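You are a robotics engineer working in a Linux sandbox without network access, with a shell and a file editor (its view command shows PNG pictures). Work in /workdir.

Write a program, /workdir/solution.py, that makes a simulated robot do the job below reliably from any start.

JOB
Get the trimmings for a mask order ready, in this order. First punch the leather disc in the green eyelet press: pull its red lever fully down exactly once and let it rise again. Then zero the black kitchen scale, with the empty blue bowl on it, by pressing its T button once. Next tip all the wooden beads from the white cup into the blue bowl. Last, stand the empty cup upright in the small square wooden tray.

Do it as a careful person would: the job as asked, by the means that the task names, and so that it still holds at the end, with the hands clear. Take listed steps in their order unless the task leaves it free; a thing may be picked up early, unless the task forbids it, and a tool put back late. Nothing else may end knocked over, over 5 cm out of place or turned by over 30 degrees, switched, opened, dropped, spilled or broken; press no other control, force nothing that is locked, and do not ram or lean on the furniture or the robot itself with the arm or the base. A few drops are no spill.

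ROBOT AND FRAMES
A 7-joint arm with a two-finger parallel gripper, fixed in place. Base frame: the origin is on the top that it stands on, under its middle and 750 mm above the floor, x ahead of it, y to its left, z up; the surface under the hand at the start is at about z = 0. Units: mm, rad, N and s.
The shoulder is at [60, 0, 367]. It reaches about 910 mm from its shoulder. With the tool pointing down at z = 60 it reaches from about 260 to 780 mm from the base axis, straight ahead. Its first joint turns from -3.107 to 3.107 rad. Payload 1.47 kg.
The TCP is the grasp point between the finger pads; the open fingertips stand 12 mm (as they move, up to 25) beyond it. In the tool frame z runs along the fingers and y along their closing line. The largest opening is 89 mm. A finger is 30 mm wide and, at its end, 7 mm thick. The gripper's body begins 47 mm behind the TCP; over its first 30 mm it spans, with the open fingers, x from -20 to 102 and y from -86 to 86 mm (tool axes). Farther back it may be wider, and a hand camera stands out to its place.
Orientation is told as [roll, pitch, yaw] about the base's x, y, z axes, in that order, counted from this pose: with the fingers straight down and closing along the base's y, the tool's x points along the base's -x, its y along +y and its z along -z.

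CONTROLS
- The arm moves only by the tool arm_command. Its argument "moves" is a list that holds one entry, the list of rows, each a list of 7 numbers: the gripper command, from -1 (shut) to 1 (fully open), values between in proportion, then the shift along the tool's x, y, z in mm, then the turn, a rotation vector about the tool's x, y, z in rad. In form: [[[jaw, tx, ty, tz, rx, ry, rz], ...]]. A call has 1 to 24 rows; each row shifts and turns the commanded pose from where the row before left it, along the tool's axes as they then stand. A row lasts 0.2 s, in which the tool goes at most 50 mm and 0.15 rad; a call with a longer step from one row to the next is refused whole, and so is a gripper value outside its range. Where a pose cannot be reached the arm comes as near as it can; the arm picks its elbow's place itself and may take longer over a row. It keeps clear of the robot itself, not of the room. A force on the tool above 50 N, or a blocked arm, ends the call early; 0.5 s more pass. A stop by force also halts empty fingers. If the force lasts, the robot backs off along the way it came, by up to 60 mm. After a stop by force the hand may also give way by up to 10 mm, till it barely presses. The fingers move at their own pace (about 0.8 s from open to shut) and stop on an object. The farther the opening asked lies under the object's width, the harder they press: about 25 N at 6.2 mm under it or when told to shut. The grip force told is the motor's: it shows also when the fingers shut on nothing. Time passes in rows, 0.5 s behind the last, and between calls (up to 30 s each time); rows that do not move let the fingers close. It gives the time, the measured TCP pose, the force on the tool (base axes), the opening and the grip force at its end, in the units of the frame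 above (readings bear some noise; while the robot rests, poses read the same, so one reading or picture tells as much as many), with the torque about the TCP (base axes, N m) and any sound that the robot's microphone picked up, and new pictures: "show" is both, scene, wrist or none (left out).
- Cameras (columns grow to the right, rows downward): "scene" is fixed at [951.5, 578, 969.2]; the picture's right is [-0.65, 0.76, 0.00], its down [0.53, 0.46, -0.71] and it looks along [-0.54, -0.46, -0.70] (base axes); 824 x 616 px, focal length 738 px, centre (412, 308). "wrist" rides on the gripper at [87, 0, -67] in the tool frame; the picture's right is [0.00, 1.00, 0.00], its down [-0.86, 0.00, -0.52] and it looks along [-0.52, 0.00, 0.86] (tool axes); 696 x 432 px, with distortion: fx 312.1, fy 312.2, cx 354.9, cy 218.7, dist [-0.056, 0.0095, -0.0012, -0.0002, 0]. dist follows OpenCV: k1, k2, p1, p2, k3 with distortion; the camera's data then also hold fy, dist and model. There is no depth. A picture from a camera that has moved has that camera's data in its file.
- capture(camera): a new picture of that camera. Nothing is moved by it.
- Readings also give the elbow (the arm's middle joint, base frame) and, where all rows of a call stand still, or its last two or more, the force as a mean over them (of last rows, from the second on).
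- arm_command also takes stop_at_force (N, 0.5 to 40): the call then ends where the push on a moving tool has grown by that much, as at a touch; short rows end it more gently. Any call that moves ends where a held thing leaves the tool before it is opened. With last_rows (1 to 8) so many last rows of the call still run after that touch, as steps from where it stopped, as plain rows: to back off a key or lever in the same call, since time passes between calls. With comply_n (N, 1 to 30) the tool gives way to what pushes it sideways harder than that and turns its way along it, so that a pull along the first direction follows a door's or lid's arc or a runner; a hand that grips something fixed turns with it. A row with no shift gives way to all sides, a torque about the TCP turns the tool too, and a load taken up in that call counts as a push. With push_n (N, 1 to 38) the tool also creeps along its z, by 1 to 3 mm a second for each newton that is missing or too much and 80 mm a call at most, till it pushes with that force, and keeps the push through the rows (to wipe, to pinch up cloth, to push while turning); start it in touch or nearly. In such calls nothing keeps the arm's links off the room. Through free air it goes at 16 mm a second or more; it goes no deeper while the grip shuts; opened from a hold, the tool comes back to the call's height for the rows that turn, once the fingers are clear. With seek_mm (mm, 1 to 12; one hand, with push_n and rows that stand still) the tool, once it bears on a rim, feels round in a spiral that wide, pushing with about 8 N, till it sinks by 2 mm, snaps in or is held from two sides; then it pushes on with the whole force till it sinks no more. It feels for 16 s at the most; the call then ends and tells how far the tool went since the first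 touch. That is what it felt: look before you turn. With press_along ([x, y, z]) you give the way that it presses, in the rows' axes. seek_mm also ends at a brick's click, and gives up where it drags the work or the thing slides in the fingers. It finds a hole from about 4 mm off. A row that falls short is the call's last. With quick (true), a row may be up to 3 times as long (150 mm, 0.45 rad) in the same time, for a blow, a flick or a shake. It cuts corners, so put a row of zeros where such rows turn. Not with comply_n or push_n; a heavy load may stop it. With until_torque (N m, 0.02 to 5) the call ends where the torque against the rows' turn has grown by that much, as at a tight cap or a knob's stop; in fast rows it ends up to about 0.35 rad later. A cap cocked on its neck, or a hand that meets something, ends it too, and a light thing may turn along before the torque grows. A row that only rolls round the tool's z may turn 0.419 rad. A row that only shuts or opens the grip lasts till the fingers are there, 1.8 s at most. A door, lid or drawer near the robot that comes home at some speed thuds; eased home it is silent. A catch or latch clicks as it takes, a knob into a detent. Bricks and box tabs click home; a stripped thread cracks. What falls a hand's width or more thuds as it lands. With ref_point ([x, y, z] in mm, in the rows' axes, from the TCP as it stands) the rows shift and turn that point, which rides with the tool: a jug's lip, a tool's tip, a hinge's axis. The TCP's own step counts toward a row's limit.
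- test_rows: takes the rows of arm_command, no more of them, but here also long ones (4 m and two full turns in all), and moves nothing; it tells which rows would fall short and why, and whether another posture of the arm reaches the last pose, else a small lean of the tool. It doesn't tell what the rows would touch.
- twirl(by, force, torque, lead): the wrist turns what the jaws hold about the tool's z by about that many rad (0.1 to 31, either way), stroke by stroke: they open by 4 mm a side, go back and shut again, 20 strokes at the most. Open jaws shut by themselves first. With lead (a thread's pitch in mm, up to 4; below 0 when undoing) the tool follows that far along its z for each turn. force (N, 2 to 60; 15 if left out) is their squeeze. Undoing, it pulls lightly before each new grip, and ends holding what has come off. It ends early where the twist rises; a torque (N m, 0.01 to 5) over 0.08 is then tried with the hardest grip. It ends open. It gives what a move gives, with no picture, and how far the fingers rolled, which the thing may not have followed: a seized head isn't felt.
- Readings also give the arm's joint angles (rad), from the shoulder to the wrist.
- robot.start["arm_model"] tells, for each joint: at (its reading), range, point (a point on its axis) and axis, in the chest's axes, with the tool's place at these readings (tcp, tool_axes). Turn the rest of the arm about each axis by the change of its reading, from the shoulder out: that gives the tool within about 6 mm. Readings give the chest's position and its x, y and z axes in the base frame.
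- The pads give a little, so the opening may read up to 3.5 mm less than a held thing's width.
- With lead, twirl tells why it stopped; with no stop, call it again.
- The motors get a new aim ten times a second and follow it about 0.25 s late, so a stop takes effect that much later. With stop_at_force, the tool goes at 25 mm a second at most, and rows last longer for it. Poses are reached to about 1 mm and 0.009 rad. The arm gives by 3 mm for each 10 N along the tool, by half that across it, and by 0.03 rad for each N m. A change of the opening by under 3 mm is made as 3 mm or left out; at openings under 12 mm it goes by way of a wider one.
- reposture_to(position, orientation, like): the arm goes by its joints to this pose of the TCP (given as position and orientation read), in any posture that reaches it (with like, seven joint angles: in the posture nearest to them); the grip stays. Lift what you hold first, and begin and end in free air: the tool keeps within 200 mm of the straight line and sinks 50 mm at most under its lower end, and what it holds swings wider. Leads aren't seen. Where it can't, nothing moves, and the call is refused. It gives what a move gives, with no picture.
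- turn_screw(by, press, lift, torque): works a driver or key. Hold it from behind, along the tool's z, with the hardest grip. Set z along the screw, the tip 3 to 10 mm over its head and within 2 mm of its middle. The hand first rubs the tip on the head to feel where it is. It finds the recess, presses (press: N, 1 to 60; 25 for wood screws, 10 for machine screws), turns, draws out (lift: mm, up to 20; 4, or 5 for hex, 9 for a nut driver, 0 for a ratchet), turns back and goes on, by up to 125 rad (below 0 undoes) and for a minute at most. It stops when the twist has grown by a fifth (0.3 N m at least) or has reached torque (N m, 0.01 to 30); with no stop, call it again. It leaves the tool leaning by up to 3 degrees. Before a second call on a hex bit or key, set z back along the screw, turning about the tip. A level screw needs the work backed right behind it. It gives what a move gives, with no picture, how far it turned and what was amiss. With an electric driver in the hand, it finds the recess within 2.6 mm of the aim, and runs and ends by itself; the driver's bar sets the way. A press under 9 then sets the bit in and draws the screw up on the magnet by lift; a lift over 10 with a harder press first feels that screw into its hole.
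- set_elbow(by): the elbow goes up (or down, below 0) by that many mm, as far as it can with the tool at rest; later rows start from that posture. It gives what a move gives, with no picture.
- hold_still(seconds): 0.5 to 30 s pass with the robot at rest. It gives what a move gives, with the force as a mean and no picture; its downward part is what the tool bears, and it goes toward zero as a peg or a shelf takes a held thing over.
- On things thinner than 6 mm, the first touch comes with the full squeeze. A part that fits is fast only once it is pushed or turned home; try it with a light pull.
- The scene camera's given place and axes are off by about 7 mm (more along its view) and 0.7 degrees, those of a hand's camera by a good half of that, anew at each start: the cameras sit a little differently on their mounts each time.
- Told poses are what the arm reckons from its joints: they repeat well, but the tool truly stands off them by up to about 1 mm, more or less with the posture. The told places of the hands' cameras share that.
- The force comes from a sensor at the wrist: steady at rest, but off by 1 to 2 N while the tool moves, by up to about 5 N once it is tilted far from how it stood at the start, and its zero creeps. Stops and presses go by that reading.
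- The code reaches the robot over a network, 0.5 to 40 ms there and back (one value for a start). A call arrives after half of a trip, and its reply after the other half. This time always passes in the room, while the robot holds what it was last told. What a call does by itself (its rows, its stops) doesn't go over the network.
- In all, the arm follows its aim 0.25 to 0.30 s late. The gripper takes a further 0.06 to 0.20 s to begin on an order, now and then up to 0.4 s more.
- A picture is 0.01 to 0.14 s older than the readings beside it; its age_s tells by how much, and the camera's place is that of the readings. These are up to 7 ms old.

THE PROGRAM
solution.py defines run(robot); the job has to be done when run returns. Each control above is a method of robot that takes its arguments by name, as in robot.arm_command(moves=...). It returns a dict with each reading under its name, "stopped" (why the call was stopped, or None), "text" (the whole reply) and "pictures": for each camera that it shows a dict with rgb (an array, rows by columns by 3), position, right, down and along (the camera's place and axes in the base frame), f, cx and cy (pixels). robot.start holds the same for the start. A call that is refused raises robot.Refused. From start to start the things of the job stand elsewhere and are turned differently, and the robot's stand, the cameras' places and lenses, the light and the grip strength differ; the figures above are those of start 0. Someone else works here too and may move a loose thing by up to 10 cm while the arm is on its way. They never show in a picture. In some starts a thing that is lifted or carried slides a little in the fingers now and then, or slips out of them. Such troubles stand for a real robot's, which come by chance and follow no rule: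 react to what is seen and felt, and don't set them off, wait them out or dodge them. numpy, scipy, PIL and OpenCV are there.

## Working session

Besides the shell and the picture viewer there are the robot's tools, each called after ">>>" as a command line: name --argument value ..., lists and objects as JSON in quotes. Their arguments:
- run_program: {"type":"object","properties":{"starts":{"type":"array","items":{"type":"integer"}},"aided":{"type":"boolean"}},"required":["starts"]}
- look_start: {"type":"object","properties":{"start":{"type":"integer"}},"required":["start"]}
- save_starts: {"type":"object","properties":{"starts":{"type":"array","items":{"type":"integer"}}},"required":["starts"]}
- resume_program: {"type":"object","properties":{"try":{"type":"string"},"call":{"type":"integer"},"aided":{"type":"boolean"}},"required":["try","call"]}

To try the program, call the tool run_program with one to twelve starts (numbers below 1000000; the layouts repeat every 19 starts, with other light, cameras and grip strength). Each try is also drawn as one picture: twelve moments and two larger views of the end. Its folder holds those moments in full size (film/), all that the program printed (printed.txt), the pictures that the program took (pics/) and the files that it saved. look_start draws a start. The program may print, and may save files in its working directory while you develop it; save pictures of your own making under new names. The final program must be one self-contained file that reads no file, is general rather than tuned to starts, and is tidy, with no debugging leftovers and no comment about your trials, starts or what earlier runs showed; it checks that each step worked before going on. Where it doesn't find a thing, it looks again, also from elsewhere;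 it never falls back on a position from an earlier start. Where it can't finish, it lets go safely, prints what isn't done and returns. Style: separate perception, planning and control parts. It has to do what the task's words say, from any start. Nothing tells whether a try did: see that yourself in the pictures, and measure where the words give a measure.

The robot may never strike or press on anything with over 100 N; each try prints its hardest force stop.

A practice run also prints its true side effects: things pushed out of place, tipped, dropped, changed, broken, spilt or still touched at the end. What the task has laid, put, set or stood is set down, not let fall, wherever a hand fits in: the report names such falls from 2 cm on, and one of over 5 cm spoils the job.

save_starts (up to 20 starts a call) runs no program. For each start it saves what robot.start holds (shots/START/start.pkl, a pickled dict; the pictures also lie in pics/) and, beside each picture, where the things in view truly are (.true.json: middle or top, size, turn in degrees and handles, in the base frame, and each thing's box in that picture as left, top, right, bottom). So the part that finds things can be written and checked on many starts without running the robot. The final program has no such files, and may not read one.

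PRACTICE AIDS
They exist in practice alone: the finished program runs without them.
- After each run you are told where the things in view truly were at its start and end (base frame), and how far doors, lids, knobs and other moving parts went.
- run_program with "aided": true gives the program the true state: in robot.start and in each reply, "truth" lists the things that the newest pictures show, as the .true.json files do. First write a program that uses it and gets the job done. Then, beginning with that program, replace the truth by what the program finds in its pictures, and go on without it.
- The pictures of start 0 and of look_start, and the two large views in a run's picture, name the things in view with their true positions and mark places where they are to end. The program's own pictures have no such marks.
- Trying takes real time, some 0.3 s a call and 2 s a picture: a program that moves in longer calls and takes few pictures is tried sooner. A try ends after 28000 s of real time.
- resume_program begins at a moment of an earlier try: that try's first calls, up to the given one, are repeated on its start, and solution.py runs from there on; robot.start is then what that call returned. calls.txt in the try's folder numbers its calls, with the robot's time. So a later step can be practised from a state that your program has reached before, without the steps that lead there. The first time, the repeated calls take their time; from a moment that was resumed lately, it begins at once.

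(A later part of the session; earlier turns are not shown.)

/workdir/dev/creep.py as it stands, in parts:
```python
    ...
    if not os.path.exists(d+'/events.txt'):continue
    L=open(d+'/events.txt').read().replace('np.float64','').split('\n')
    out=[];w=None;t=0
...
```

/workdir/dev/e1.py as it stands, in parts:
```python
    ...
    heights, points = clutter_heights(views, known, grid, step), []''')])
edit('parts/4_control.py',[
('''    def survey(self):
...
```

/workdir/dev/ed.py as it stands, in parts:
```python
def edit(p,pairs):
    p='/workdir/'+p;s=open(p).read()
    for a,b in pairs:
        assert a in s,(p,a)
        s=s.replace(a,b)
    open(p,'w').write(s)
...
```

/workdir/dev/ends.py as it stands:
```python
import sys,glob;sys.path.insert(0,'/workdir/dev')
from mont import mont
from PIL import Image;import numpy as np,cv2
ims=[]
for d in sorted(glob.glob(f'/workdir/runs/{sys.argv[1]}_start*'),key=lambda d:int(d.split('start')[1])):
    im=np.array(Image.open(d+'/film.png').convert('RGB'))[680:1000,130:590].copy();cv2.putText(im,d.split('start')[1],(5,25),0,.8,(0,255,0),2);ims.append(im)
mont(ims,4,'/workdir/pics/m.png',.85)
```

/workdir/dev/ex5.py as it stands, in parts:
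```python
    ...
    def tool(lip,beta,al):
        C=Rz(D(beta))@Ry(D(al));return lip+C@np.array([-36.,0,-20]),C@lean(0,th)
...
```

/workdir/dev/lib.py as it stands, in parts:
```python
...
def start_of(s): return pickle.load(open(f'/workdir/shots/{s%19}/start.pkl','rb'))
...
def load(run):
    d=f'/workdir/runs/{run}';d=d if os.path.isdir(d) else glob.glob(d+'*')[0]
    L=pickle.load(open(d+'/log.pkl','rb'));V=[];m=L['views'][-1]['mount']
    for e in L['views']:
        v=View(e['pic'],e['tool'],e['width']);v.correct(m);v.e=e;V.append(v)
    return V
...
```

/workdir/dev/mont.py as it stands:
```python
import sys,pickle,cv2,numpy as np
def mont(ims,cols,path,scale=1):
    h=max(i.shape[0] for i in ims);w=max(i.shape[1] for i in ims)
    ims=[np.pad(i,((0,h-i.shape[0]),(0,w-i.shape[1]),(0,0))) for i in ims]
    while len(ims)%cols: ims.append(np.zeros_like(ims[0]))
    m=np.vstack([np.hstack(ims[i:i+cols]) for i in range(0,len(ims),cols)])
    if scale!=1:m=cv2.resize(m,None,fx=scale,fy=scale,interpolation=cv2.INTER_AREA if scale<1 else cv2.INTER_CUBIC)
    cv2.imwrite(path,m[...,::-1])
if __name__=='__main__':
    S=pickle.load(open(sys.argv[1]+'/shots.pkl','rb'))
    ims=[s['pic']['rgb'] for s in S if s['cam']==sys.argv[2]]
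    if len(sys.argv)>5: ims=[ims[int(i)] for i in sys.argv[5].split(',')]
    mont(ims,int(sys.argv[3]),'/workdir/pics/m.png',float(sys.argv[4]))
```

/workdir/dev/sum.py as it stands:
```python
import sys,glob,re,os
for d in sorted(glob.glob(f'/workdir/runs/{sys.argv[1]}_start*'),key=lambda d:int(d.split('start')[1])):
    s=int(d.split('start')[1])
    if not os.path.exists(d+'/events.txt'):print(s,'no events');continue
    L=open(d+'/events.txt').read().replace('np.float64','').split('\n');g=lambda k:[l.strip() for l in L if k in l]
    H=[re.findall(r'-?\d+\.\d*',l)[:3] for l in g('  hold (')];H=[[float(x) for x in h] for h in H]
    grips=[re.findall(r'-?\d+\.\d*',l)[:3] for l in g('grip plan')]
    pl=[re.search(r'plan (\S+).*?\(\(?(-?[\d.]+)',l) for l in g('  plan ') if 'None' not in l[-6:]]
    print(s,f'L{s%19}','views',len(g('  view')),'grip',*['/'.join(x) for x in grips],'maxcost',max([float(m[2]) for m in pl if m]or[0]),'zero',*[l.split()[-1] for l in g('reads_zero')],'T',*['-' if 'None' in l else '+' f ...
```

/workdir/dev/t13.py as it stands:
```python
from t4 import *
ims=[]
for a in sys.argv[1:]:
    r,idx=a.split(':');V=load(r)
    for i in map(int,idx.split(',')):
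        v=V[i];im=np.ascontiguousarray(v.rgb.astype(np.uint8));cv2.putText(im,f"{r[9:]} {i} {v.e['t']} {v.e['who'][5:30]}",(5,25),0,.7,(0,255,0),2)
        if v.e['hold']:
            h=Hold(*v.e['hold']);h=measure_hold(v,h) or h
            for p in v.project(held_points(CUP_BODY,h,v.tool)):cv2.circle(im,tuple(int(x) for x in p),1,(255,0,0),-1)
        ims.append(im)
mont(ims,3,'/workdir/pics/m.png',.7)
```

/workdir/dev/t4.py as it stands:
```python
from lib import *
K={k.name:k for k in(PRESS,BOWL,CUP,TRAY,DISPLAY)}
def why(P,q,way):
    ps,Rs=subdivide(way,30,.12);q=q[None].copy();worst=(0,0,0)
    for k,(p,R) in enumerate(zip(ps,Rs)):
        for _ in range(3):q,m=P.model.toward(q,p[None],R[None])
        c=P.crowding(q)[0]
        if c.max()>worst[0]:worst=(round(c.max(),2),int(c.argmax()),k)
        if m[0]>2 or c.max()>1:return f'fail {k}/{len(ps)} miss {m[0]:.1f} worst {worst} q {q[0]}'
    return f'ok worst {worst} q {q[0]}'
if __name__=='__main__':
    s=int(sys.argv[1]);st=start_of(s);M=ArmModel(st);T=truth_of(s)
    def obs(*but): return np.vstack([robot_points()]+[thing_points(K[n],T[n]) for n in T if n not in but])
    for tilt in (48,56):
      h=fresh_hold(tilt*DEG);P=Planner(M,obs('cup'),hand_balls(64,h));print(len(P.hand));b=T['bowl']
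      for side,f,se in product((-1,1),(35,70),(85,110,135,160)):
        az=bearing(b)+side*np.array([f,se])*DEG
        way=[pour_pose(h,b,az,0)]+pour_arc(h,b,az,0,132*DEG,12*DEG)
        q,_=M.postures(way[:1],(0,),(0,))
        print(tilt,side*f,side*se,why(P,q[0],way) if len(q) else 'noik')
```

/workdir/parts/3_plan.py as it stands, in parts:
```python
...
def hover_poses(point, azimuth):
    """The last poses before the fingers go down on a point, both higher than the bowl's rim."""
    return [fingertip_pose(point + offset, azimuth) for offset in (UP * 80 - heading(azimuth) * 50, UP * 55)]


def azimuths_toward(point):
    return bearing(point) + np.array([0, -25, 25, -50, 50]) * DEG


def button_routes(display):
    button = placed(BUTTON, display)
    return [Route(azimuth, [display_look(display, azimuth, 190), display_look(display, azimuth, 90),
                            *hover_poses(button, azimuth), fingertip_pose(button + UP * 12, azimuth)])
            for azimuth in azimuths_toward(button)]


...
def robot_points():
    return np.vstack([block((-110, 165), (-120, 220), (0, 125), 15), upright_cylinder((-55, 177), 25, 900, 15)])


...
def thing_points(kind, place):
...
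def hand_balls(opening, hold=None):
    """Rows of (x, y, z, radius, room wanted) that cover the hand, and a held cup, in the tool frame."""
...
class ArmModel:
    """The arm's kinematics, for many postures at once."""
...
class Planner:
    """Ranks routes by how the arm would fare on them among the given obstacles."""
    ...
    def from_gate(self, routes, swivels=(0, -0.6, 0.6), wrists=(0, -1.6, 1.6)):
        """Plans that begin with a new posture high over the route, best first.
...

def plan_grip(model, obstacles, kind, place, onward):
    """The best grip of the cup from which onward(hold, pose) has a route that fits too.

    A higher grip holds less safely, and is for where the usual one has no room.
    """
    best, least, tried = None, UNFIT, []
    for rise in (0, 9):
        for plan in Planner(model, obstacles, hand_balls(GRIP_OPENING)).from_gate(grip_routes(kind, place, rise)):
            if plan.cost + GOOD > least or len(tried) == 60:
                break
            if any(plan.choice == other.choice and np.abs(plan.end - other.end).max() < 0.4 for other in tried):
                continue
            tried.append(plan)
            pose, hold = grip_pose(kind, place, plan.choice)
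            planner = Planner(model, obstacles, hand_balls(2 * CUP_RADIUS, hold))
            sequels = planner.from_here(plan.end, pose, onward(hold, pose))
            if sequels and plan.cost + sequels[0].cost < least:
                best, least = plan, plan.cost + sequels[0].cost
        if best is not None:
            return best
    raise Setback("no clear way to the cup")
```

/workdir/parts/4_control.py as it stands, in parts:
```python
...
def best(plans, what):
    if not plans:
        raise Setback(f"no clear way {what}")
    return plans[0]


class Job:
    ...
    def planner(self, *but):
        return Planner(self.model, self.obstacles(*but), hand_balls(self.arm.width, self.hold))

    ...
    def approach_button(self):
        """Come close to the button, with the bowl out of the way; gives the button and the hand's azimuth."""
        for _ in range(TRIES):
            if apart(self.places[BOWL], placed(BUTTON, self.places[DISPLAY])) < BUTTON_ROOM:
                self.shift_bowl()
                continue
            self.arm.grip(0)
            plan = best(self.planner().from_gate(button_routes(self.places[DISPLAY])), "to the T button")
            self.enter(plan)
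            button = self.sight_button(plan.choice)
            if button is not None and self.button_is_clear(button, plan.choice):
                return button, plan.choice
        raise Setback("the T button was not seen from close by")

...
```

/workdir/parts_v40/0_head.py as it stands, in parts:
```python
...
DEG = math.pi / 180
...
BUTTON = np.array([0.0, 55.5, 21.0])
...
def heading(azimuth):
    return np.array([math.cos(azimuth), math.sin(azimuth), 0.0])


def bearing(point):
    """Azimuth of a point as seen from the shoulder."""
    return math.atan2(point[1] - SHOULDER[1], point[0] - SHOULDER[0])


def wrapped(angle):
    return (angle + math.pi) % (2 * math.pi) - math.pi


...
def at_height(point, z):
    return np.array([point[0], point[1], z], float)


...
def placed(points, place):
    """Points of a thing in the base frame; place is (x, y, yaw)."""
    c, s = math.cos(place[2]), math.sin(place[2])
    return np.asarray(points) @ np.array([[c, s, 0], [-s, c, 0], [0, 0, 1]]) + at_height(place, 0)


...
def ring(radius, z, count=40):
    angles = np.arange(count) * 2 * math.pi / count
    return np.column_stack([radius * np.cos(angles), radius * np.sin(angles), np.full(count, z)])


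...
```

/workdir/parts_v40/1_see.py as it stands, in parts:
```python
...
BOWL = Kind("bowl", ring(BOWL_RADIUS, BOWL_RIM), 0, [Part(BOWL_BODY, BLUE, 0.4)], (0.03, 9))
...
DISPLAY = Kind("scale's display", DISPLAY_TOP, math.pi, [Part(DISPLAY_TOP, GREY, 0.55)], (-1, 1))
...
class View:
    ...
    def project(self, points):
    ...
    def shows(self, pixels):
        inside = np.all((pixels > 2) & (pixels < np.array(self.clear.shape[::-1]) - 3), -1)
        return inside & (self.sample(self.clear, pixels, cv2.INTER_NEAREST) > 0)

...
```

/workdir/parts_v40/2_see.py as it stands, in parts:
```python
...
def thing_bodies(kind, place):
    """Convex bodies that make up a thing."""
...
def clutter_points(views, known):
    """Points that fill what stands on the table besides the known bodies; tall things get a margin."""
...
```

>>> run_program --starts '[612,613,614,615,616,617,618,620,621,622,625,628]'

```text
start 612: the program ran to its end; ended at 191 s after 106 calls; force stops 0; side effects: none; picture: runs/045_start612/film.png
truly, at the start (base frame, mm): press lever middle [421.0, 357.0, 224.0], turned to -0.0 degrees (shut 0.0, open 65.0); kitchen scale tare button middle [807.0, 91.0, 19.0], slid to -0.0 (shut 0.0, open 2.0); bead cup middle [535.0, 210.0, 30.0], turned -175.0 degrees; sorting bowl middle [694.0, 126.0, 41.0], turned 45.0 degrees; wooden tray top [795.0, -315.0, 4.0], turned 62.0 degrees
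truly, at the end (base frame, mm): press lever middle [421.0, 357.0, 224.0], turned to -0.0 degrees (shut 0.0, open 65.0); kitchen scale tare button middle [807.0, 91.0, 19.0], slid to -0.0 (shut 0.0, open 2.0); bead cup middle [793.0, -314.0, 34.0], turned 86.0 degrees; sorting bowl middle [694.0, 126.0, 41.0], turned 45.0 degrees; wooden tray top [795.0, -315.0, 4.0], turned 62.0 degrees
truly, parts that move: press lever turns from 0 (shut) to 65 (open) degrees: -0 at the start, -0 to 65 on the way, -0 at the end; kitchen scale tare button slides from 0 (shut) to 2 (open) mm: -0 at the start, -0 to 1.4 on the way, -0 at the end; press ram slides from 0 (shut) to 24 (open) mm: -0 at the start, -0 to 23.5 on the way, -0 at the end; roll of sticky tape turns from 0 (shut) to 360 (open) degrees: 0 at the start, 0 to 0 on the way, 0 at the end; zero key slides from 0 (shut) to 2 (open) mm: -0 at the start, -0 to -0 on the way, -0 at the end; count key slides from 0 (shut) to 2 (open) mm: -0 at the start, -0 to -0 on the way, -0 at the end

start 613: the program ran to its end; ended at 188 s after 107 calls; force stops 0; side effects: none; picture: runs/045_start613/film.png
truly, at the start (base frame, mm): press lever middle [386.0, 392.0, 224.0], turned to -0.0 degrees (shut 0.0, open 65.0); kitchen scale tare button middle [771.0, 126.0, 19.0], slid to -0.0 (shut 0.0, open 2.0); bead cup middle [373.0, 242.0, 30.0], turned -121.0 degrees; sorting bowl middle [659.0, 161.0, 41.0], turned 45.0 degrees; wooden tray top [839.0, 13.0, 4.0], turned 85.0 degrees
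truly, at the end (base frame, mm): press lever middle [386.0, 392.0, 224.0], turned to -0.0 degrees (shut 0.0, open 65.0); kitchen scale tare button middle [771.0, 126.0, 19.0], slid to -0.0 (shut 0.0, open 2.0); bead cup middle [839.0, 13.0, 34.0], turned 90.0 degrees; sorting bowl middle [659.0, 161.0, 41.0], turned 45.0 degrees; wooden tray top [839.0, 13.0, 4.0], turned 85.0 degrees
truly, parts that move: press lever turns from 0 (shut) to 65 (open) degrees: -0 at the start, -0 to 65 on the way, -0 at the end; kitchen scale tare button slides from 0 (shut) to 2 (open) mm: -0 at the start, -0 to 1.5 on the way, -0 at the end; press ram slides from 0 (shut) to 24 (open) mm: -0 at the start, -0 to 23.5 on the way, -0 at the end; roll of sticky tape turns from 0 (shut) to 360 (open) degrees: 0 at the start, 0 to 0 on the way, 0 at the end; zero key slides from 0 (shut) to 2 (open) mm: -0 at the start, -0 to -0 on the way, -0 at the end; count key slides from 0 (shut) to 2 (open) mm: -0 at the start, -0 to -0 on the way, -0 at the end

start 614: the program ran to its end; ended at 191 s after 108 calls; force stops 0; side effects: none; picture: runs/045_start614/film.png
truly, at the start (base frame, mm): press lever middle [421.0, 357.0, 224.0], turned to -0.0 degrees (shut 0.0, open 65.0); kitchen scale tare button middle [807.0, 91.0, 19.0], slid to -0.0 (shut 0.0, open 2.0); bead cup middle [316.0, 259.0, 30.0], turned -150.0 degrees; sorting bowl middle [694.0, 126.0, 41.0], turned 45.0 degrees; wooden tray top [899.0, -26.0, 4.0], turned -54.0 degrees
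truly, at the end (base frame, mm): press lever middle [421.0, 357.0, 224.0], turned to -0.0 degrees (shut 0.0, open 65.0); kitchen scale tare button middle [807.0, 91.0, 19.0], slid to -0.0 (shut 0.0, open 2.0); bead cup middle [886.0, -23.0, 34.0], turned 73.0 degrees; sorting bowl middle [694.0, 126.0, 41.0], turned 45.0 degrees; wooden tray top [899.0, -26.0, 4.0], turned -54.0 degrees
truly, parts that move: press lever turns from 0 (shut) to 65 (open) degrees: -0 at the start, -0 to 65 on the way, -0 at the end; kitchen scale tare button slides from 0 (shut) to 2 (open) mm: -0 at the start, -0 to 1.4 on the way, -0 at the end; press ram slides from 0 (shut) to 24 (open) mm: -0 at the start, -0 to 23.5 on the way, -0 at the end; roll of sticky tape turns from 0 (shut) to 360 (open) degrees: 0 at the start, 0 to 0 on the way, 0 at the end; zero key slides from 0 (shut) to 2 (open) mm: -0 at the start, -0 to -0 on the way, -0 at the end; count key slides from 0 (shut) to 2 (open) mm: -0 at the start, -0 to -0 on the way, -0 at the end

start 615: the program ran to its end; ended at 181 s after 107 calls; force stops 0; side effects: none; picture: runs/045_start615/film.png
truly, at the start (base frame, mm): press lever middle [386.0, 392.0, 224.0], turned to -0.0 degrees (shut 0.0, open 65.0); kitchen scale tare button middle [771.0, 126.0, 19.0], slid to -0.0 (shut 0.0, open 2.0); bead cup middle [238.0, 269.0, 30.0], turned 163.0 degrees; sorting bowl middle [659.0, 161.0, 41.0], turned 45.0 degrees; wooden tray top [612.0, -225.0, 4.0], turned -58.0 degrees
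truly, at the end (base frame, mm): press lever middle [386.0, 392.0, 224.0], turned to -0.0 degrees (shut 0.0, open 65.0); kitchen scale tare button middle [771.0, 126.0, 19.0], slid to -0.0 (shut 0.0, open 2.0); bead cup middle [613.0, -223.0, 34.0], turned 51.0 degrees; sorting bowl middle [659.0, 161.0, 41.0], turned 45.0 degrees; wooden tray top [612.0, -225.0, 4.0], turned -58.0 degrees
truly, parts that move: press lever turns from 0 (shut) to 65 (open) degrees: -0 at the start, -0 to 65 on the way, -0 at the end; kitchen scale tare button slides from 0 (shut) to 2 (open) mm: -0 at the start, -0 to 1.5 on the way, -0 at the end; press ram slides from 0 (shut) to 24 (open) mm: -0 at the start, -0 to 23.5 on the way, -0 at the end; roll of sticky tape turns from 0 (shut) to 360 (open) degrees: 0 at the start, 0 to 0 on the way, 0 at the end; zero key slides from 0 (shut) to 2 (open) mm: -0 at the start, -0 to -0 on the way, -0 at the end; count key slides from 0 (shut) to 2 (open) mm: -0 at the start, -0 to -0 on the way, -0 at the end

start 616: the program ran to its end; ended at 196 s after 106 calls; force stops 0; side effects: none; picture: runs/045_start616/film.png
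truly, at the start (base frame, mm): press lever middle [386.0, 392.0, 224.0], turned to -0.0 degrees (shut 0.0, open 65.0); kitchen scale tare button middle [771.0, 126.0, 19.0], slid to -0.0 (shut 0.0, open 2.0); bead cup middle [502.0, 266.0, 30.0], turned -49.0 degrees; sorting bowl middle [659.0, 161.0, 41.0], turned 45.0 degrees; wooden tray top [689.0, -108.0, 4.0], turned 19.0 degrees
truly, at the end (base frame, mm): press lever middle [386.0, 392.0, 224.0], turned to -0.0 degrees (shut 0.0, open 65.0); kitchen scale tare button middle [771.0, 126.0, 19.0], slid to -0.0 (shut 0.0, open 2.0); bead cup middle [691.0, -106.0, 34.0], turned -103.0 degrees; sorting bowl middle [659.0, 161.0, 41.0], turned 45.0 degrees; wooden tray top [689.0, -108.0, 4.0], turned 19.0 degrees
truly, parts that move: press lever turns from 0 (shut) to 65 (open) degrees: -0 at the start, -0 to 65 on the way, -0 at the end; kitchen scale tare button slides from 0 (shut) to 2 (open) mm: -0 at the start, -0 to 1.4 on the way, -0 at the end; press ram slides from 0 (shut) to 24 (open) mm: -0 at the start, -0 to 23.5 on the way, -0 at the end; roll of sticky tape turns from 0 (shut) to 360 (open) degrees: 0 at the start, 0 to 0 on the way, 0 at the end; zero key slides from 0 (shut) to 2 (open) mm: -0 at the start, -0 to -0 on the way, -0 at the end; count key slides from 0 (shut) to 2 (open) mm: -0 at the start, -0 to -0 on the way, -0 at the end

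start 617: the program ran to its end; ended at 188 s after 106 calls; force stops 0; side effects: none; picture: runs/045_start617/film.png
truly, at the start (base frame, mm): press lever middle [386.0, 392.0, 224.0], turned to -0.0 degrees (shut 0.0, open 65.0); kitchen scale tare button middle [771.0, 126.0, 19.0], slid to -0.0 (shut 0.0, open 2.0); bead cup middle [351.0, 205.0, 30.0], turned 86.0 degrees; sorting bowl middle [659.0, 161.0, 41.0], turned 45.0 degrees; wooden tray top [794.0, -106.0, 4.0], turned -99.0 degrees
truly, at the end (base frame, mm): press lever middle [386.0, 392.0, 224.0], turned to -0.0 degrees (shut 0.0, open 65.0); kitchen scale tare button middle [771.0, 126.0, 19.0], slid to -0.0 (shut 0.0, open 2.0); bead cup middle [789.0, -108.0, 34.0], turned -12.0 degrees; sorting bowl middle [659.0, 161.0, 41.0], turned 45.0 degrees; wooden tray top [794.0, -106.0, 4.0], turned -99.0 degrees
truly, parts that move: press lever turns from 0 (shut) to 65 (open) degrees: -0 at the start, -0 to 65 on the way, -0 at the end; kitchen scale tare button slides from 0 (shut) to 2 (open) mm: -0 at the start, -0 to 1.5 on the way, -0 at the end; press ram slides from 0 (shut) to 24 (open) mm: -0 at the start, -0 to 23.5 on the way, -0 at the end; roll of sticky tape turns from 0 (shut) to 360 (open) degrees: 0 at the start, 0 to 0 on the way, 0 at the end; zero key slides from 0 (shut) to 2 (open) mm: -0 at the start, -0 to -0 on the way, -0 at the end; count key slides from 0 (shut) to 2 (open) mm: -0 at the start, -0 to -0 on the way, -0 at the end

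start 618: the program ran to its end; ended at 197 s after 108 calls; force stops 0; side effects: none; picture: runs/045_start618/film.png
truly, at the start (base frame, mm): press lever middle [386.0, 392.0, 224.0], turned to -0.0 degrees (shut 0.0, open 65.0); kitchen scale tare button middle [771.0, 126.0, 19.0], slid to -0.0 (shut 0.0, open 2.0); bead cup middle [430.0, 215.0, 30.0], turned 96.0 degrees; sorting bowl middle [659.0, 161.0, 41.0], turned 45.0 degrees; wooden tray top [695.0, -261.0, 4.0], turned 101.0 degrees
truly, at the end (base frame, mm): press lever middle [386.0, 392.0, 224.0], turned to -0.0 degrees (shut 0.0, open 65.0); kitchen scale tare button middle [771.0, 126.0, 19.0], slid to -0.0 (shut 0.0, open 2.0); bead cup middle [696.0, -260.0, 34.0], turned 8.0 degrees; sorting bowl middle [659.0, 161.0, 41.0], turned 45.0 degrees; wooden tray top [695.0, -261.0, 4.0], turned 101.0 degrees
truly, parts that move: press lever turns from 0 (shut) to 65 (open) degrees: -0 at the start, -0 to 65 on the way, -0 at the end; kitchen scale tare button slides from 0 (shut) to 2 (open) mm: -0 at the start, -0 to 1.4 on the way, -0 at the end; press ram slides from 0 (shut) to 24 (open) mm: -0 at the start, -0 to 23.5 on the way, -0 at the end; roll of sticky tape turns from 0 (shut) to 360 (open) degrees: 0 at the start, 0 to 0 on the way, 0 at the end; zero key slides from 0 (shut) to 2 (open) mm: -0 at the start, -0 to -0 on the way, -0 at the end; count key slides from 0 (shut) to 2 (open) mm: -0 at the start, -0 to -0 on the way, -0 at the end

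start 620: the program ran to its end; ended at 197 s after 118 calls; force stops 0; side effects: none; picture: runs/045_start620/film.png
truly, at the start (base frame, mm): press lever middle [500.0, 254.0, 224.0], turned to -0.0 degrees (shut 0.0, open 65.0); kitchen scale tare button middle [585.0, -206.0, 19.0], slid to -0.0 (shut 0.0, open 2.0); bead cup middle [456.0, 146.0, 30.0], turned -26.0 degrees; sorting bowl middle [530.0, -102.0, 41.0], turned 0.0 degrees; wooden tray top [344.0, -400.0, 4.0], turned 153.0 degrees
truly, at the end (base frame, mm): bead cup middle [347.0, -396.0, 34.0], turned 54.0 degrees; wooden tray top [344.0, -400.0, 4.0], turned 153.0 degrees
truly, parts that move: press lever turns from 0 (shut) to 65 (open) degrees: -0 at the start, -0 to 65 on the way, -0 at the end; kitchen scale tare button slides from 0 (shut) to 2 (open) mm: -0 at the start, -0 to 1.5 on the way, -0 at the end; press ram slides from 0 (shut) to 24 (open) mm: -0 at the start, -0 to 23.5 on the way, -0 at the end; roll of sticky tape turns from 0 (shut) to 360 (open) degrees: 0 at the start, 0 to 0 on the way, 0 at the end; zero key slides from 0 (shut) to 2 (open) mm: -0 at the start, -0 to -0 on the way, -0 at the end; count key slides from 0 (shut) to 2 (open) mm: -0 at the start, -0 to -0 on the way, -0 at the end

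start 621: the program ran to its end; ended at 241 s after 144 calls; force stops 0; side effects: none; picture: runs/045_start621/film.png
truly, at the start (base frame, mm): press lever middle [500.0, 254.0, 224.0], turned to -0.0 degrees (shut 0.0, open 65.0); kitchen scale tare button middle [585.0, -206.0, 19.0], slid to -0.0 (shut 0.0, open 2.0); bead cup middle [419.0, 196.0, 30.0], turned -52.0 degrees; sorting bowl middle [530.0, -102.0, 41.0], turned 0.0 degrees; wooden tray top [620.0, -317.0, 4.0], turned -43.0 degrees
truly, at the end (base frame, mm): press lever middle [500.0, 254.0, 224.0], turned to -0.0 degrees (shut 0.0, open 65.0); kitchen scale tare button middle [585.0, -206.0, 19.0], slid to -0.0 (shut 0.0, open 2.0); bead cup middle [617.0, -315.0, 34.0], turned -112.0 degrees; sorting bowl middle [537.0, -131.0, 41.0], turned -1.0 degrees; wooden tray top [620.0, -317.0, 4.0], turned -43.0 degrees
truly, parts that move: press lever turns from 0 (shut) to 65 (open) degrees: -0 at the start, -0 to 65 on the way, -0 at the end; kitchen scale tare button slides from 0 (shut) to 2 (open) mm: -0 at the start, -0 to 1.5 on the way, -0 at the end; press ram slides from 0 (shut) to 24 (open) mm: -0 at the start, -0 to 23.5 on the way, -0 at the end; roll of sticky tape turns from 0 (shut) to 360 (open) degrees: 0 at the start, 0 to 0 on the way, 0 at the end; zero key slides from 0 (shut) to 2 (open) mm: -0 at the start, -0 to -0 on the way, -0 at the end; count key slides from 0 (shut) to 2 (open) mm: -0 at the start, -0 to -0 on the way, -0 at the end

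start 622: the program ran to its end; ended at 207 s after 129 calls; force stops 0; side effects: none; picture: runs/045_start622/film.png
truly, at the start (base frame, mm): press lever middle [500.0, 254.0, 224.0], turned to -0.0 degrees (shut 0.0, open 65.0); kitchen scale tare button middle [585.0, -206.0, 19.0], slid to -0.0 (shut 0.0, open 2.0); bead cup middle [569.0, 131.0, 30.0], turned -52.0 degrees; sorting bowl middle [530.0, -102.0, 41.0], turned 0.0 degrees; wooden tray top [596.0, -439.0, 4.0], turned -178.0 degrees
truly, at the end (base frame, mm): press lever middle [500.0, 254.0, 224.0], turned to -0.0 degrees (shut 0.0, open 65.0); kitchen scale tare button middle [585.0, -206.0, 19.0], slid to -0.0 (shut 0.0, open 2.0); bead cup middle [595.0, -438.0, 34.0], turned 165.0 degrees; sorting bowl middle [510.0, -163.0, 41.0], turned 1.0 degrees; wooden tray top [596.0, -439.0, 4.0], turned -178.0 degrees
truly, parts that move: press lever turns from 0 (shut) to 65 (open) degrees: -0 at the start, -0 to 65 on the way, -0 at the end; kitchen scale tare button slides from 0 (shut) to 2 (open) mm: -0 at the start, -0 to 1.6 on the way, -0 at the end; press ram slides from 0 (shut) to 24 (open) mm: -0 at the start, -0 to 23.5 on the way, -0 at the end; roll of sticky tape turns from 0 (shut) to 360 (open) degrees: 0 at the start, 0 to 0 on the way, 0 at the end; zero key slides from 0 (shut) to 2 (open) mm: -0 at the start, -0 to -0 on the way, -0 at the end; count key slides from 0 (shut) to 2 (open) mm: -0 at the start, -0 to -0 on the way, -0 at the end

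start 625: the program ran to its end; ended at 193 s after 114 calls; force stops 0; side effects: none; picture: runs/045_start625/film.png
truly, at the start (base frame, mm): press lever middle [500.0, 254.0, 224.0], turned to -0.0 degrees (shut 0.0, open 65.0); kitchen scale tare button middle [585.0, -206.0, 19.0], slid to -0.0 (shut 0.0, open 2.0); bead cup middle [421.0, 280.0, 30.0], turned 90.0 degrees; sorting bowl middle [530.0, -102.0, 41.0], turned 0.0 degrees; wooden tray top [385.0, -400.0, 4.0], turned 171.0 degrees
truly, at the end (base frame, mm): press lever middle [500.0, 254.0, 224.0], turned to -0.0 degrees (shut 0.0, open 65.0); kitchen scale tare button middle [585.0, -206.0, 19.0], slid to -0.0 (shut 0.0, open 2.0); bead cup middle [384.0, -398.0, 34.0], turned -21.0 degrees; sorting bowl middle [530.0, -102.0, 41.0], turned 0.0 degrees; wooden tray top [385.0, -400.0, 4.0], turned 171.0 degrees
truly, parts that move: press lever turns from 0 (shut) to 65 (open) degrees: -0 at the start, -0 to 65 on the way, -0 at the end; kitchen scale tare button slides from 0 (shut) to 2 (open) mm: -0 at the start, -0 to 1.5 on the way, -0 at the end; press ram slides from 0 (shut) to 24 (open) mm: -0 at the start, -0 to 23.5 on the way, -0 at the end; roll of sticky tape turns from 0 (shut) to 360 (open) degrees: 0 at the start, 0 to 0 on the way, 0 at the end; zero key slides from 0 (shut) to 2 (open) mm: -0 at the start, -0 to -0 on the way, -0 at the end; count key slides from 0 (shut) to 2 (open) mm: -0 at the start, -0 to -0 on the way, -0 at the end

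start 628: the program ran to its end; ended at 188 s after 112 calls; force stops 0; side effects: none; picture: runs/045_start628/film.png
truly, at the start (base frame, mm): press lever middle [500.0, 254.0, 224.0], turned to -0.0 degrees (shut 0.0, open 65.0); kitchen scale tare button middle [585.0, -206.0, 19.0], slid to -0.0 (shut 0.0, open 2.0); bead cup middle [376.0, 144.0, 30.0], turned 159.0 degrees; sorting bowl middle [530.0, -102.0, 41.0], turned 0.0 degrees; wooden tray top [618.0, -364.0, 4.0], turned -114.0 degrees
truly, at the end (base frame, mm): press lever middle [500.0, 254.0, 224.0], turned to -0.0 degrees (shut 0.0, open 65.0); kitchen scale tare button middle [585.0, -206.0, 19.0], slid to -0.0 (shut 0.0, open 2.0); bead cup middle [618.0, -363.0, 34.0], turned 22.0 degrees; sorting bowl middle [530.0, -102.0, 41.0], turned 0.0 degrees; wooden tray top [618.0, -364.0, 4.0], turned -114.0 degrees
truly, parts that move: press lever turns from 0 (shut) to 65 (open) degrees: -0 at the start, -0 to 65 on the way, -0 at the end; kitchen scale tare button slides from 0 (shut) to 2 (open) mm: -0 at the start, -0 to 1.5 on the way, -0 at the end; press ram slides from 0 (shut) to 24 (open) mm: -0 at the start, -0 to 23.5 on the way, -0 at the end; roll of sticky tape turns from 0 (shut) to 360 (open) degrees: 0 at the start, 0 to 0 on the way, 0 at the end; zero key slides from 0 (shut) to 2 (open) mm: -0 at the start, -0 to -0 on the way, -0 at the end; count key slides from 0 (shut) to 2 (open) mm: -0 at the start, -0 to -0 on the way, -0 at the end
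```

```bash
cd /workdir; python3 dev/sum.py 045; for s in 621 622; do grep "note bowl\|button_is_clear<.* t \|reads_zero\|shift_bowl.* t " runs/045_start$s/events.txt | sed 's/ q \[.*//' | cut -c1-100|head -32; echo; done; python3 dev/ends.py 045
```

```text
612 L4 views 29 grip 0.52/105./56. maxcost 1.01 zero True T + + beads F nohold 0 last [3.07, -0.06, 31.11]
613 L5 views 29 grip 0.49/150./56. maxcost 1.27 zero True T + + beads F nohold 0 last [3.24, -0.65, 27.44]
614 L6 views 29 grip 0.54/135./56. maxcost 4.59 zero True T + + beads F nohold 0 last [1.17, -1.52, 27.13] ELBOW
615 L7 views 29 grip 0.51/165./56. maxcost 0.9 zero True T + + beads F nohold 0 last [1.56, -1.46, 25.59]
616 L8 views 29 grip 0.68/105./56. maxcost 0.87 zero True T + + beads F nohold 0 last [4.31, -0.42, 31.88]
617 L9 views 29 grip 0.49/150./56. maxcost 0.92 zero True T + + beads F nohold 0 last [0.65, -2.52, 27.8]
618 L10 views 29 grip 0.5/135./56. maxcost 0.98 zero True T + + beads F nohold 0 last [9.42, 0.99, 34.1]
620 L12 views 30 grip 0.39/135./56. maxcost 1.22 zero True T + + beads F F nohold 0 last [0.38, 0.03, 28.16] ELBOW
621 L13 views 36 grip 0.58/75./48. maxcost 4.61 zero True T + + + + beads F nohold 0 last [3.36, -0.46, 28.05]
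622 L14 views 34 grip 0.34/135./56. maxcost 3.16 zero None T + + + + beads F nohold 0 last [1.37, 0.74, 28.99]
625 L17 views 29 grip 1.1/0./48. maxcost 3.41 zero True T + + beads F nohold 0 last [2.75, -0.01, 28.32]
628 L1 views 29 grip 0.51/165./56. maxcost 0.85 zero True T + + beads F nohold 0 last [2.41, -1.38, 27.94] ELBOW
  note bowl [ 530.06 -102.72    0.  ]
  note bowl [ 527.93 -105.7     0.  ]
  note bowl [ 527.34 -105.32    0.  ]
  move go<button_is_clear<approach_button<zero_scale t 95.4 p [ 542.  -231.2  131.2]
  note bowl [ 528.41 -104.92    0.  ]
  move go<button_is_clear<approach_button<zero_scale t 96.6 p [ 586.4 -207.   106.2]
  note bowl [ 538.11 -154.76    0.  ]
  move go<rise<take_posture<enter<shift_bowl<approach_button<zero_scale t 101.0 p [ 586.  -206.6  50
  move go<enter<shift_bowl<approach_button<zero_scale t 109.4 p [562.1 -63.9 142.6]
  note bowl [ 544.17 -175.04    0.  ]
  move go<rise<take_posture<enter<shift_bowl<approach_button<zero_scale t 112.9 p [562.  -64.2 499.8
  move go<enter<shift_bowl<approach_button<zero_scale t 116.2 p [570.3 -87.  142.6]
  note bowl [ 544.57 -175.43    0.  ]
  move go<shift_bowl<approach_button<zero_scale t 117.6 p [ 596.8 -131.3  106.7]
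  move touch<shift_bowl<approach_button<zero_scale t 120.4 p [ 594.1 -153.1   72.8]
  move go<shift_bowl<approach_button<zero_scale t 125.2 p [ 586.  -107.6   73.6]
  move go<shift_bowl<approach_button<zero_scale t 128.0 p [569.4 -86.2 143.1]
  note bowl [ 538.08 -128.87    0.  ]
  note bowl [ 536.9  -129.38   -0.  ]
  note bowl [ 536.27 -129.12   -0.  ]
  move go<button_is_clear<approach_button<zero_scale t 138.8 p [ 569.5 -158.5  130.2]
  note bowl [ 536.38 -129.33   -0.  ]
  move go<button_is_clear<approach_button<zero_scale t 140.8 p [ 583.8 -205.4  104.8]
  note bowl [ 536.4  -129.17   -0.  ]
  reads_zero True
  note bowl [ 538.1  -131.94   -0.  ]
  note bowl [ 538.16 -130.95   -0.  ]

  note bowl [ 530.52 -100.07    0.  ]
  note bowl [ 529.79 -102.28    0.  ]
  note bowl [ 528.79 -102.14    0.  ]
  move go<button_is_clear<approach_button<zero_scale t 89.5 p [ 542.8 -229.2  129.6]
  note bowl [ 529.96 -101.14    0.  ]
  move go<button_is_clear<approach_button<zero_scale t 90.7 p [ 586.1 -204.9  105.1]
  note bowl [ 509.73 -162.24    0.  ]
  note bowl [ 510.62 -161.07    0.  ]
  note bowl [ 509.98 -161.33    0.  ]
  move go<button_is_clear<approach_button<zero_scale t 104.5 p [ 551.  -171.8  130.3]
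  note bowl [ 510.04 -160.85    0.  ]
  move go<button_is_clear<approach_button<zero_scale t 105.8 p [ 586.  -208.5  105.3]
  note bowl [ 510.04 -161.24    0.  ]
  note bowl [ 511.14 -163.33    0.  ]
  reads_zero None
  note bowl [ 510.2  -162.26    0.  ]
  note bowl [ 510.06 -161.33    0.  ]
```

View /workdir/pics/m.png

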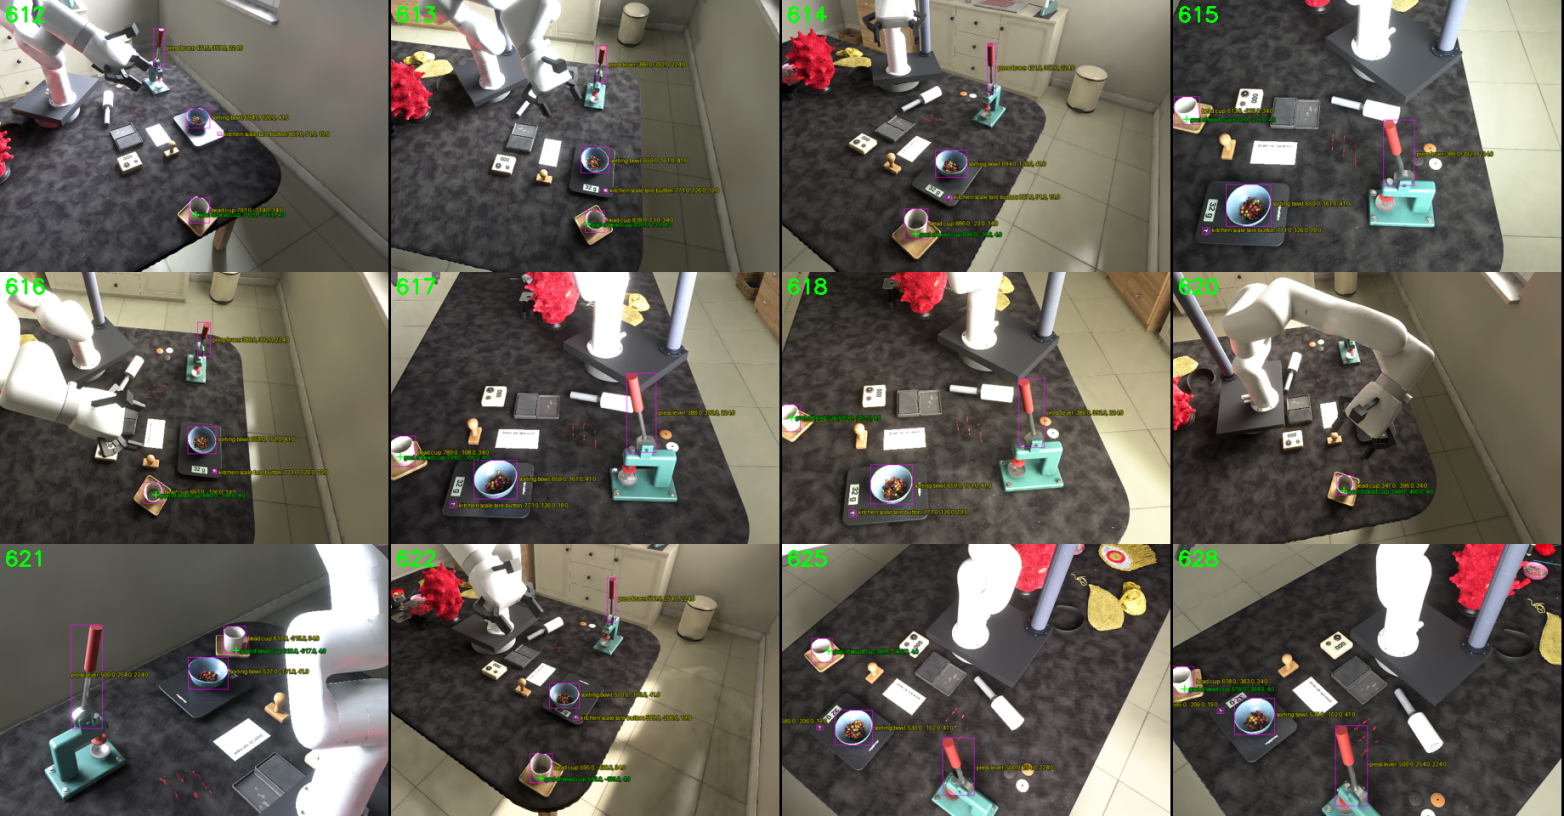

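```bash
cd /workdir; grep -A3 "shows_zero" runs/045_start622/events.txt | sed 's/np.float64//g; s/ q \[.*//' | cut -c1-120 | head -12; python3 dev/t13.py 045_start622:16,17,18
```

```text
  view 17 look<look<read_display<shows_zero<zero_scale
  note bowl [ 510.04 -161.24    0.  ]
  plan from_here<from_here<shows_zero<zero_scale 2 of 6 ((3.16), (0.0), None, array([-0.66,  0.31,  0.21,  2.07,  0.13, 
  move go<shows_zero<zero_scale t 119.7 p [ 529.4 -203.1  192.6]
  view 18 look<look<read_display<shows_zero<zero_scale
  note bowl [ 511.14 -163.33    0.  ]
  reads_zero None
  grip plan ((0.34), array([135.,  56.,   0.]), array([-0.71,  0.38,  0.76,  1.37,  0.53,  2.11, -2.12]), array([-0.3 , 
```

View /workdir/pics/m.png

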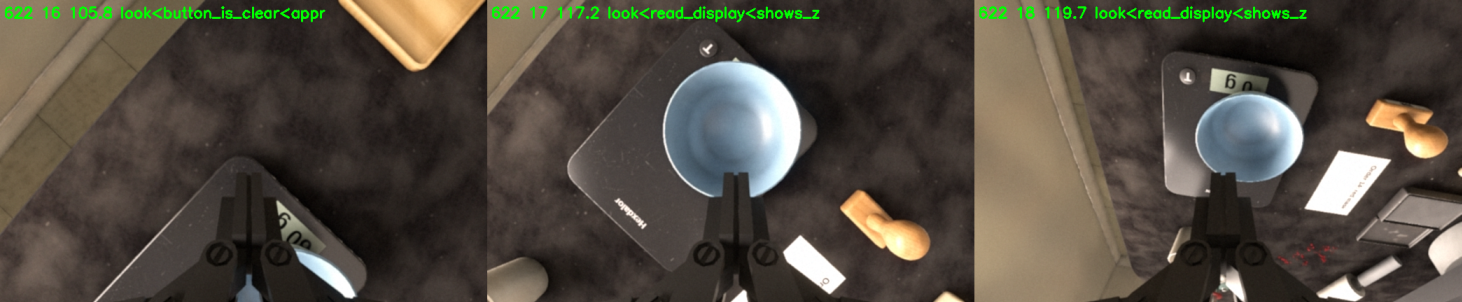

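```bash
cd /workdir; cat > /tmp/i.py <<'E'
import sys,glob,os;sys.path.insert(0,'/workdir/dev')
from t4 import *
for r in('045_start612','045_start613','040_start608','045_start625'):
    s=int(r[-3:]);V=load(r);v=[v for v in V if 'button_is_clear' in v.e['who']][-1];P=v.e['places'];M=ArmModel(start_of(s))
    cl=clutter_points(V[:7],[b for k,p in P.items() for b in thing_bodies(K[k],p)])
    PL=Planner(M,np.vstack([robot_points(),cl]+[thing_points(K[k],p) for k,p in P.items()]),hand_balls(0))
    d=P["scale's display"];b=placed(BUTTON,d)
    azimuths_toward=lambda p:bearing(p)+np.array([0,-25,25,-50,50,75,100])*DEG
    import lib;lib.azimuths_toward=azimuths_toward
    G=PL.from_gate(button_routes(d));seen={}
    for g in G:seen.setdefault(g.choice,g)
    bd=math.atan2(*(P['bowl']-b)[1::-1]);print(r,'bowl dir',round(bd/DEG))
    cam0=(v.told[0]-v.tool[0])@v.tool[1];ax0=v.told[1]@v.tool[1]
    for az in sorted(seen):
        o=[]
        for pose in hover_poses(b,az):
            w=copy.copy(v);w.origin=pose[0]+pose[1]@cam0;w.axes=ax0@pose[1].T
            for dist,da in((118,0),(75,0),(60,0),(75,25)):
                c=b+heading(bd+da*DEG)*dist;o.append(w.shows(w.project(ring(55,64,60)+at_height(c,0))).mean())
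        print('  az',round(az/DEG),'rel',round(wrapped(bd-az)/DEG),'cost',round(seen[az].cost,2),np.round(o,2))
E
python3 /tmp/i.py
```

```text
045_start612 bowl dir 163
  az -43 rel -154 cost 0.27 [0.42 0.48 0.67 0.65 0.05 0.27 0.28 0.42]
  az -18 rel -179 cost 0.29 [0.05 0.57 0.63 0.48 0.   0.   0.07 0.27]
  az 7 rel 156 cost 0.22 [0.38 0.47 0.67 0.58 0.   0.25 0.27 0.  ]
  az 32 rel 131 cost 0.29 [0.72 0.65 0.65 0.47 0.32 0.4  0.38 0.25]
  az 57 rel 106 cost 0.26 [1.   0.93 0.87 0.63 0.63 0.58 0.53 0.4 ]
045_start613 bowl dir 163
  az -40 rel -157 cost 0.28 [0.37 0.47 0.68 0.63 0.   0.25 0.25 0.4 ]
  az -15 rel 178 cost 0.31 [0.07 0.57 0.63 0.47 0.   0.   0.05 0.25]
  az 10 rel 153 cost 0.22 [0.43 0.48 0.65 0.57 0.05 0.28 0.3  0.  ]
  az 35 rel 128 cost 0.31 [0.75 0.67 0.68 0.48 0.35 0.42 0.42 0.27]
  az 60 rel 103 cost 0.27 [1.   0.95 0.87 0.67 0.68 0.62 0.55 0.42]
  az 85 rel 78 cost 0.22 [1.   1.   1.   0.95 1.   0.8  0.68 0.62]
040_start608 bowl dir 164
  az -46 rel -151 cost 0.28 [0.45 0.5  0.58 0.67 0.1  0.28 0.3  0.43]
  az -21 rel -176 cost 0.32 [0.1  0.55 0.63 0.5  0.   0.   0.12 0.28]
  az 4 rel 159 cost 0.22 [0.33 0.48 0.68 0.55 0.   0.2  0.23 0.  ]
  az 29 rel 134 cost 0.32 [0.68 0.6  0.63 0.5  0.3  0.38 0.37 0.23]
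  az 54 rel 109 cost 0.27 [1.   0.9  0.85 0.6  0.58 0.55 0.52 0.38]
  az 79 rel 84 cost 0.21 [1.   1.   0.97 0.9  0.93 0.75 0.65 0.57]
045_start625 bowl dir 118
  az -71 rel -170 cost 0.35 [0.2  0.53 0.65 0.53 0.   0.   0.15 0.32]
  az -46 rel 165 cost 0.77 [0.28 0.53 0.67 0.53 0.   0.1  0.2  0.  ]
  az 4 rel 115 cost 0.74 [1.   0.82 0.78 0.58 0.5  0.5  0.48 0.33]
  az 29 rel 90 cost 0.35 [1.   1.   0.93 0.8  0.98 0.72 0.62 0.52]
  az 54 rel 65 cost 0.27 [0.93 1.   1.   1.   1.   0.92 0.75 0.72]
  az 79 rel 40 cost 0.25 [0.58 0.8  1.   1.   0.82 0.92 0.83 0.92]
```

```bash
cd /workdir; cat > /tmp/e.py <<'E'
import sys;sys.path.insert(0,'/workdir/dev')
from ed import *
edit('parts/3_plan.py',[
('np.array([0, -25, 25, -50, 50]) * DEG','np.arange(-75, 76, 25) * DEG'),
('''def plan_grip(model''','''def plan_button(planner, display, bowl):
    """Plans for the button, best first; the bowl is better kept in view if the hand doesn't come over it."""
    away = at_height(placed(BUTTON, display) - bowl, 0)
    away /= np.linalg.norm(away)
    plans = planner.from_gate(button_routes(display))
    return sorted(plans, key=lambda plan: plan.cost + 2 * max(0, heading(plan.choice) @ away))


def plan_grip(model''')])
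edit('parts/4_control.py',[
('best(self.planner().from_gate(button_routes(self.places[DISPLAY])), "to the T button")','best(plan_button(self.planner(), self.places[DISPLAY], self.places[BOWL]), "to the T button")')])
E
python3 /tmp/e.py; dev/build.sh; awk 'length>120' parts/*.py
```

```text
built
```

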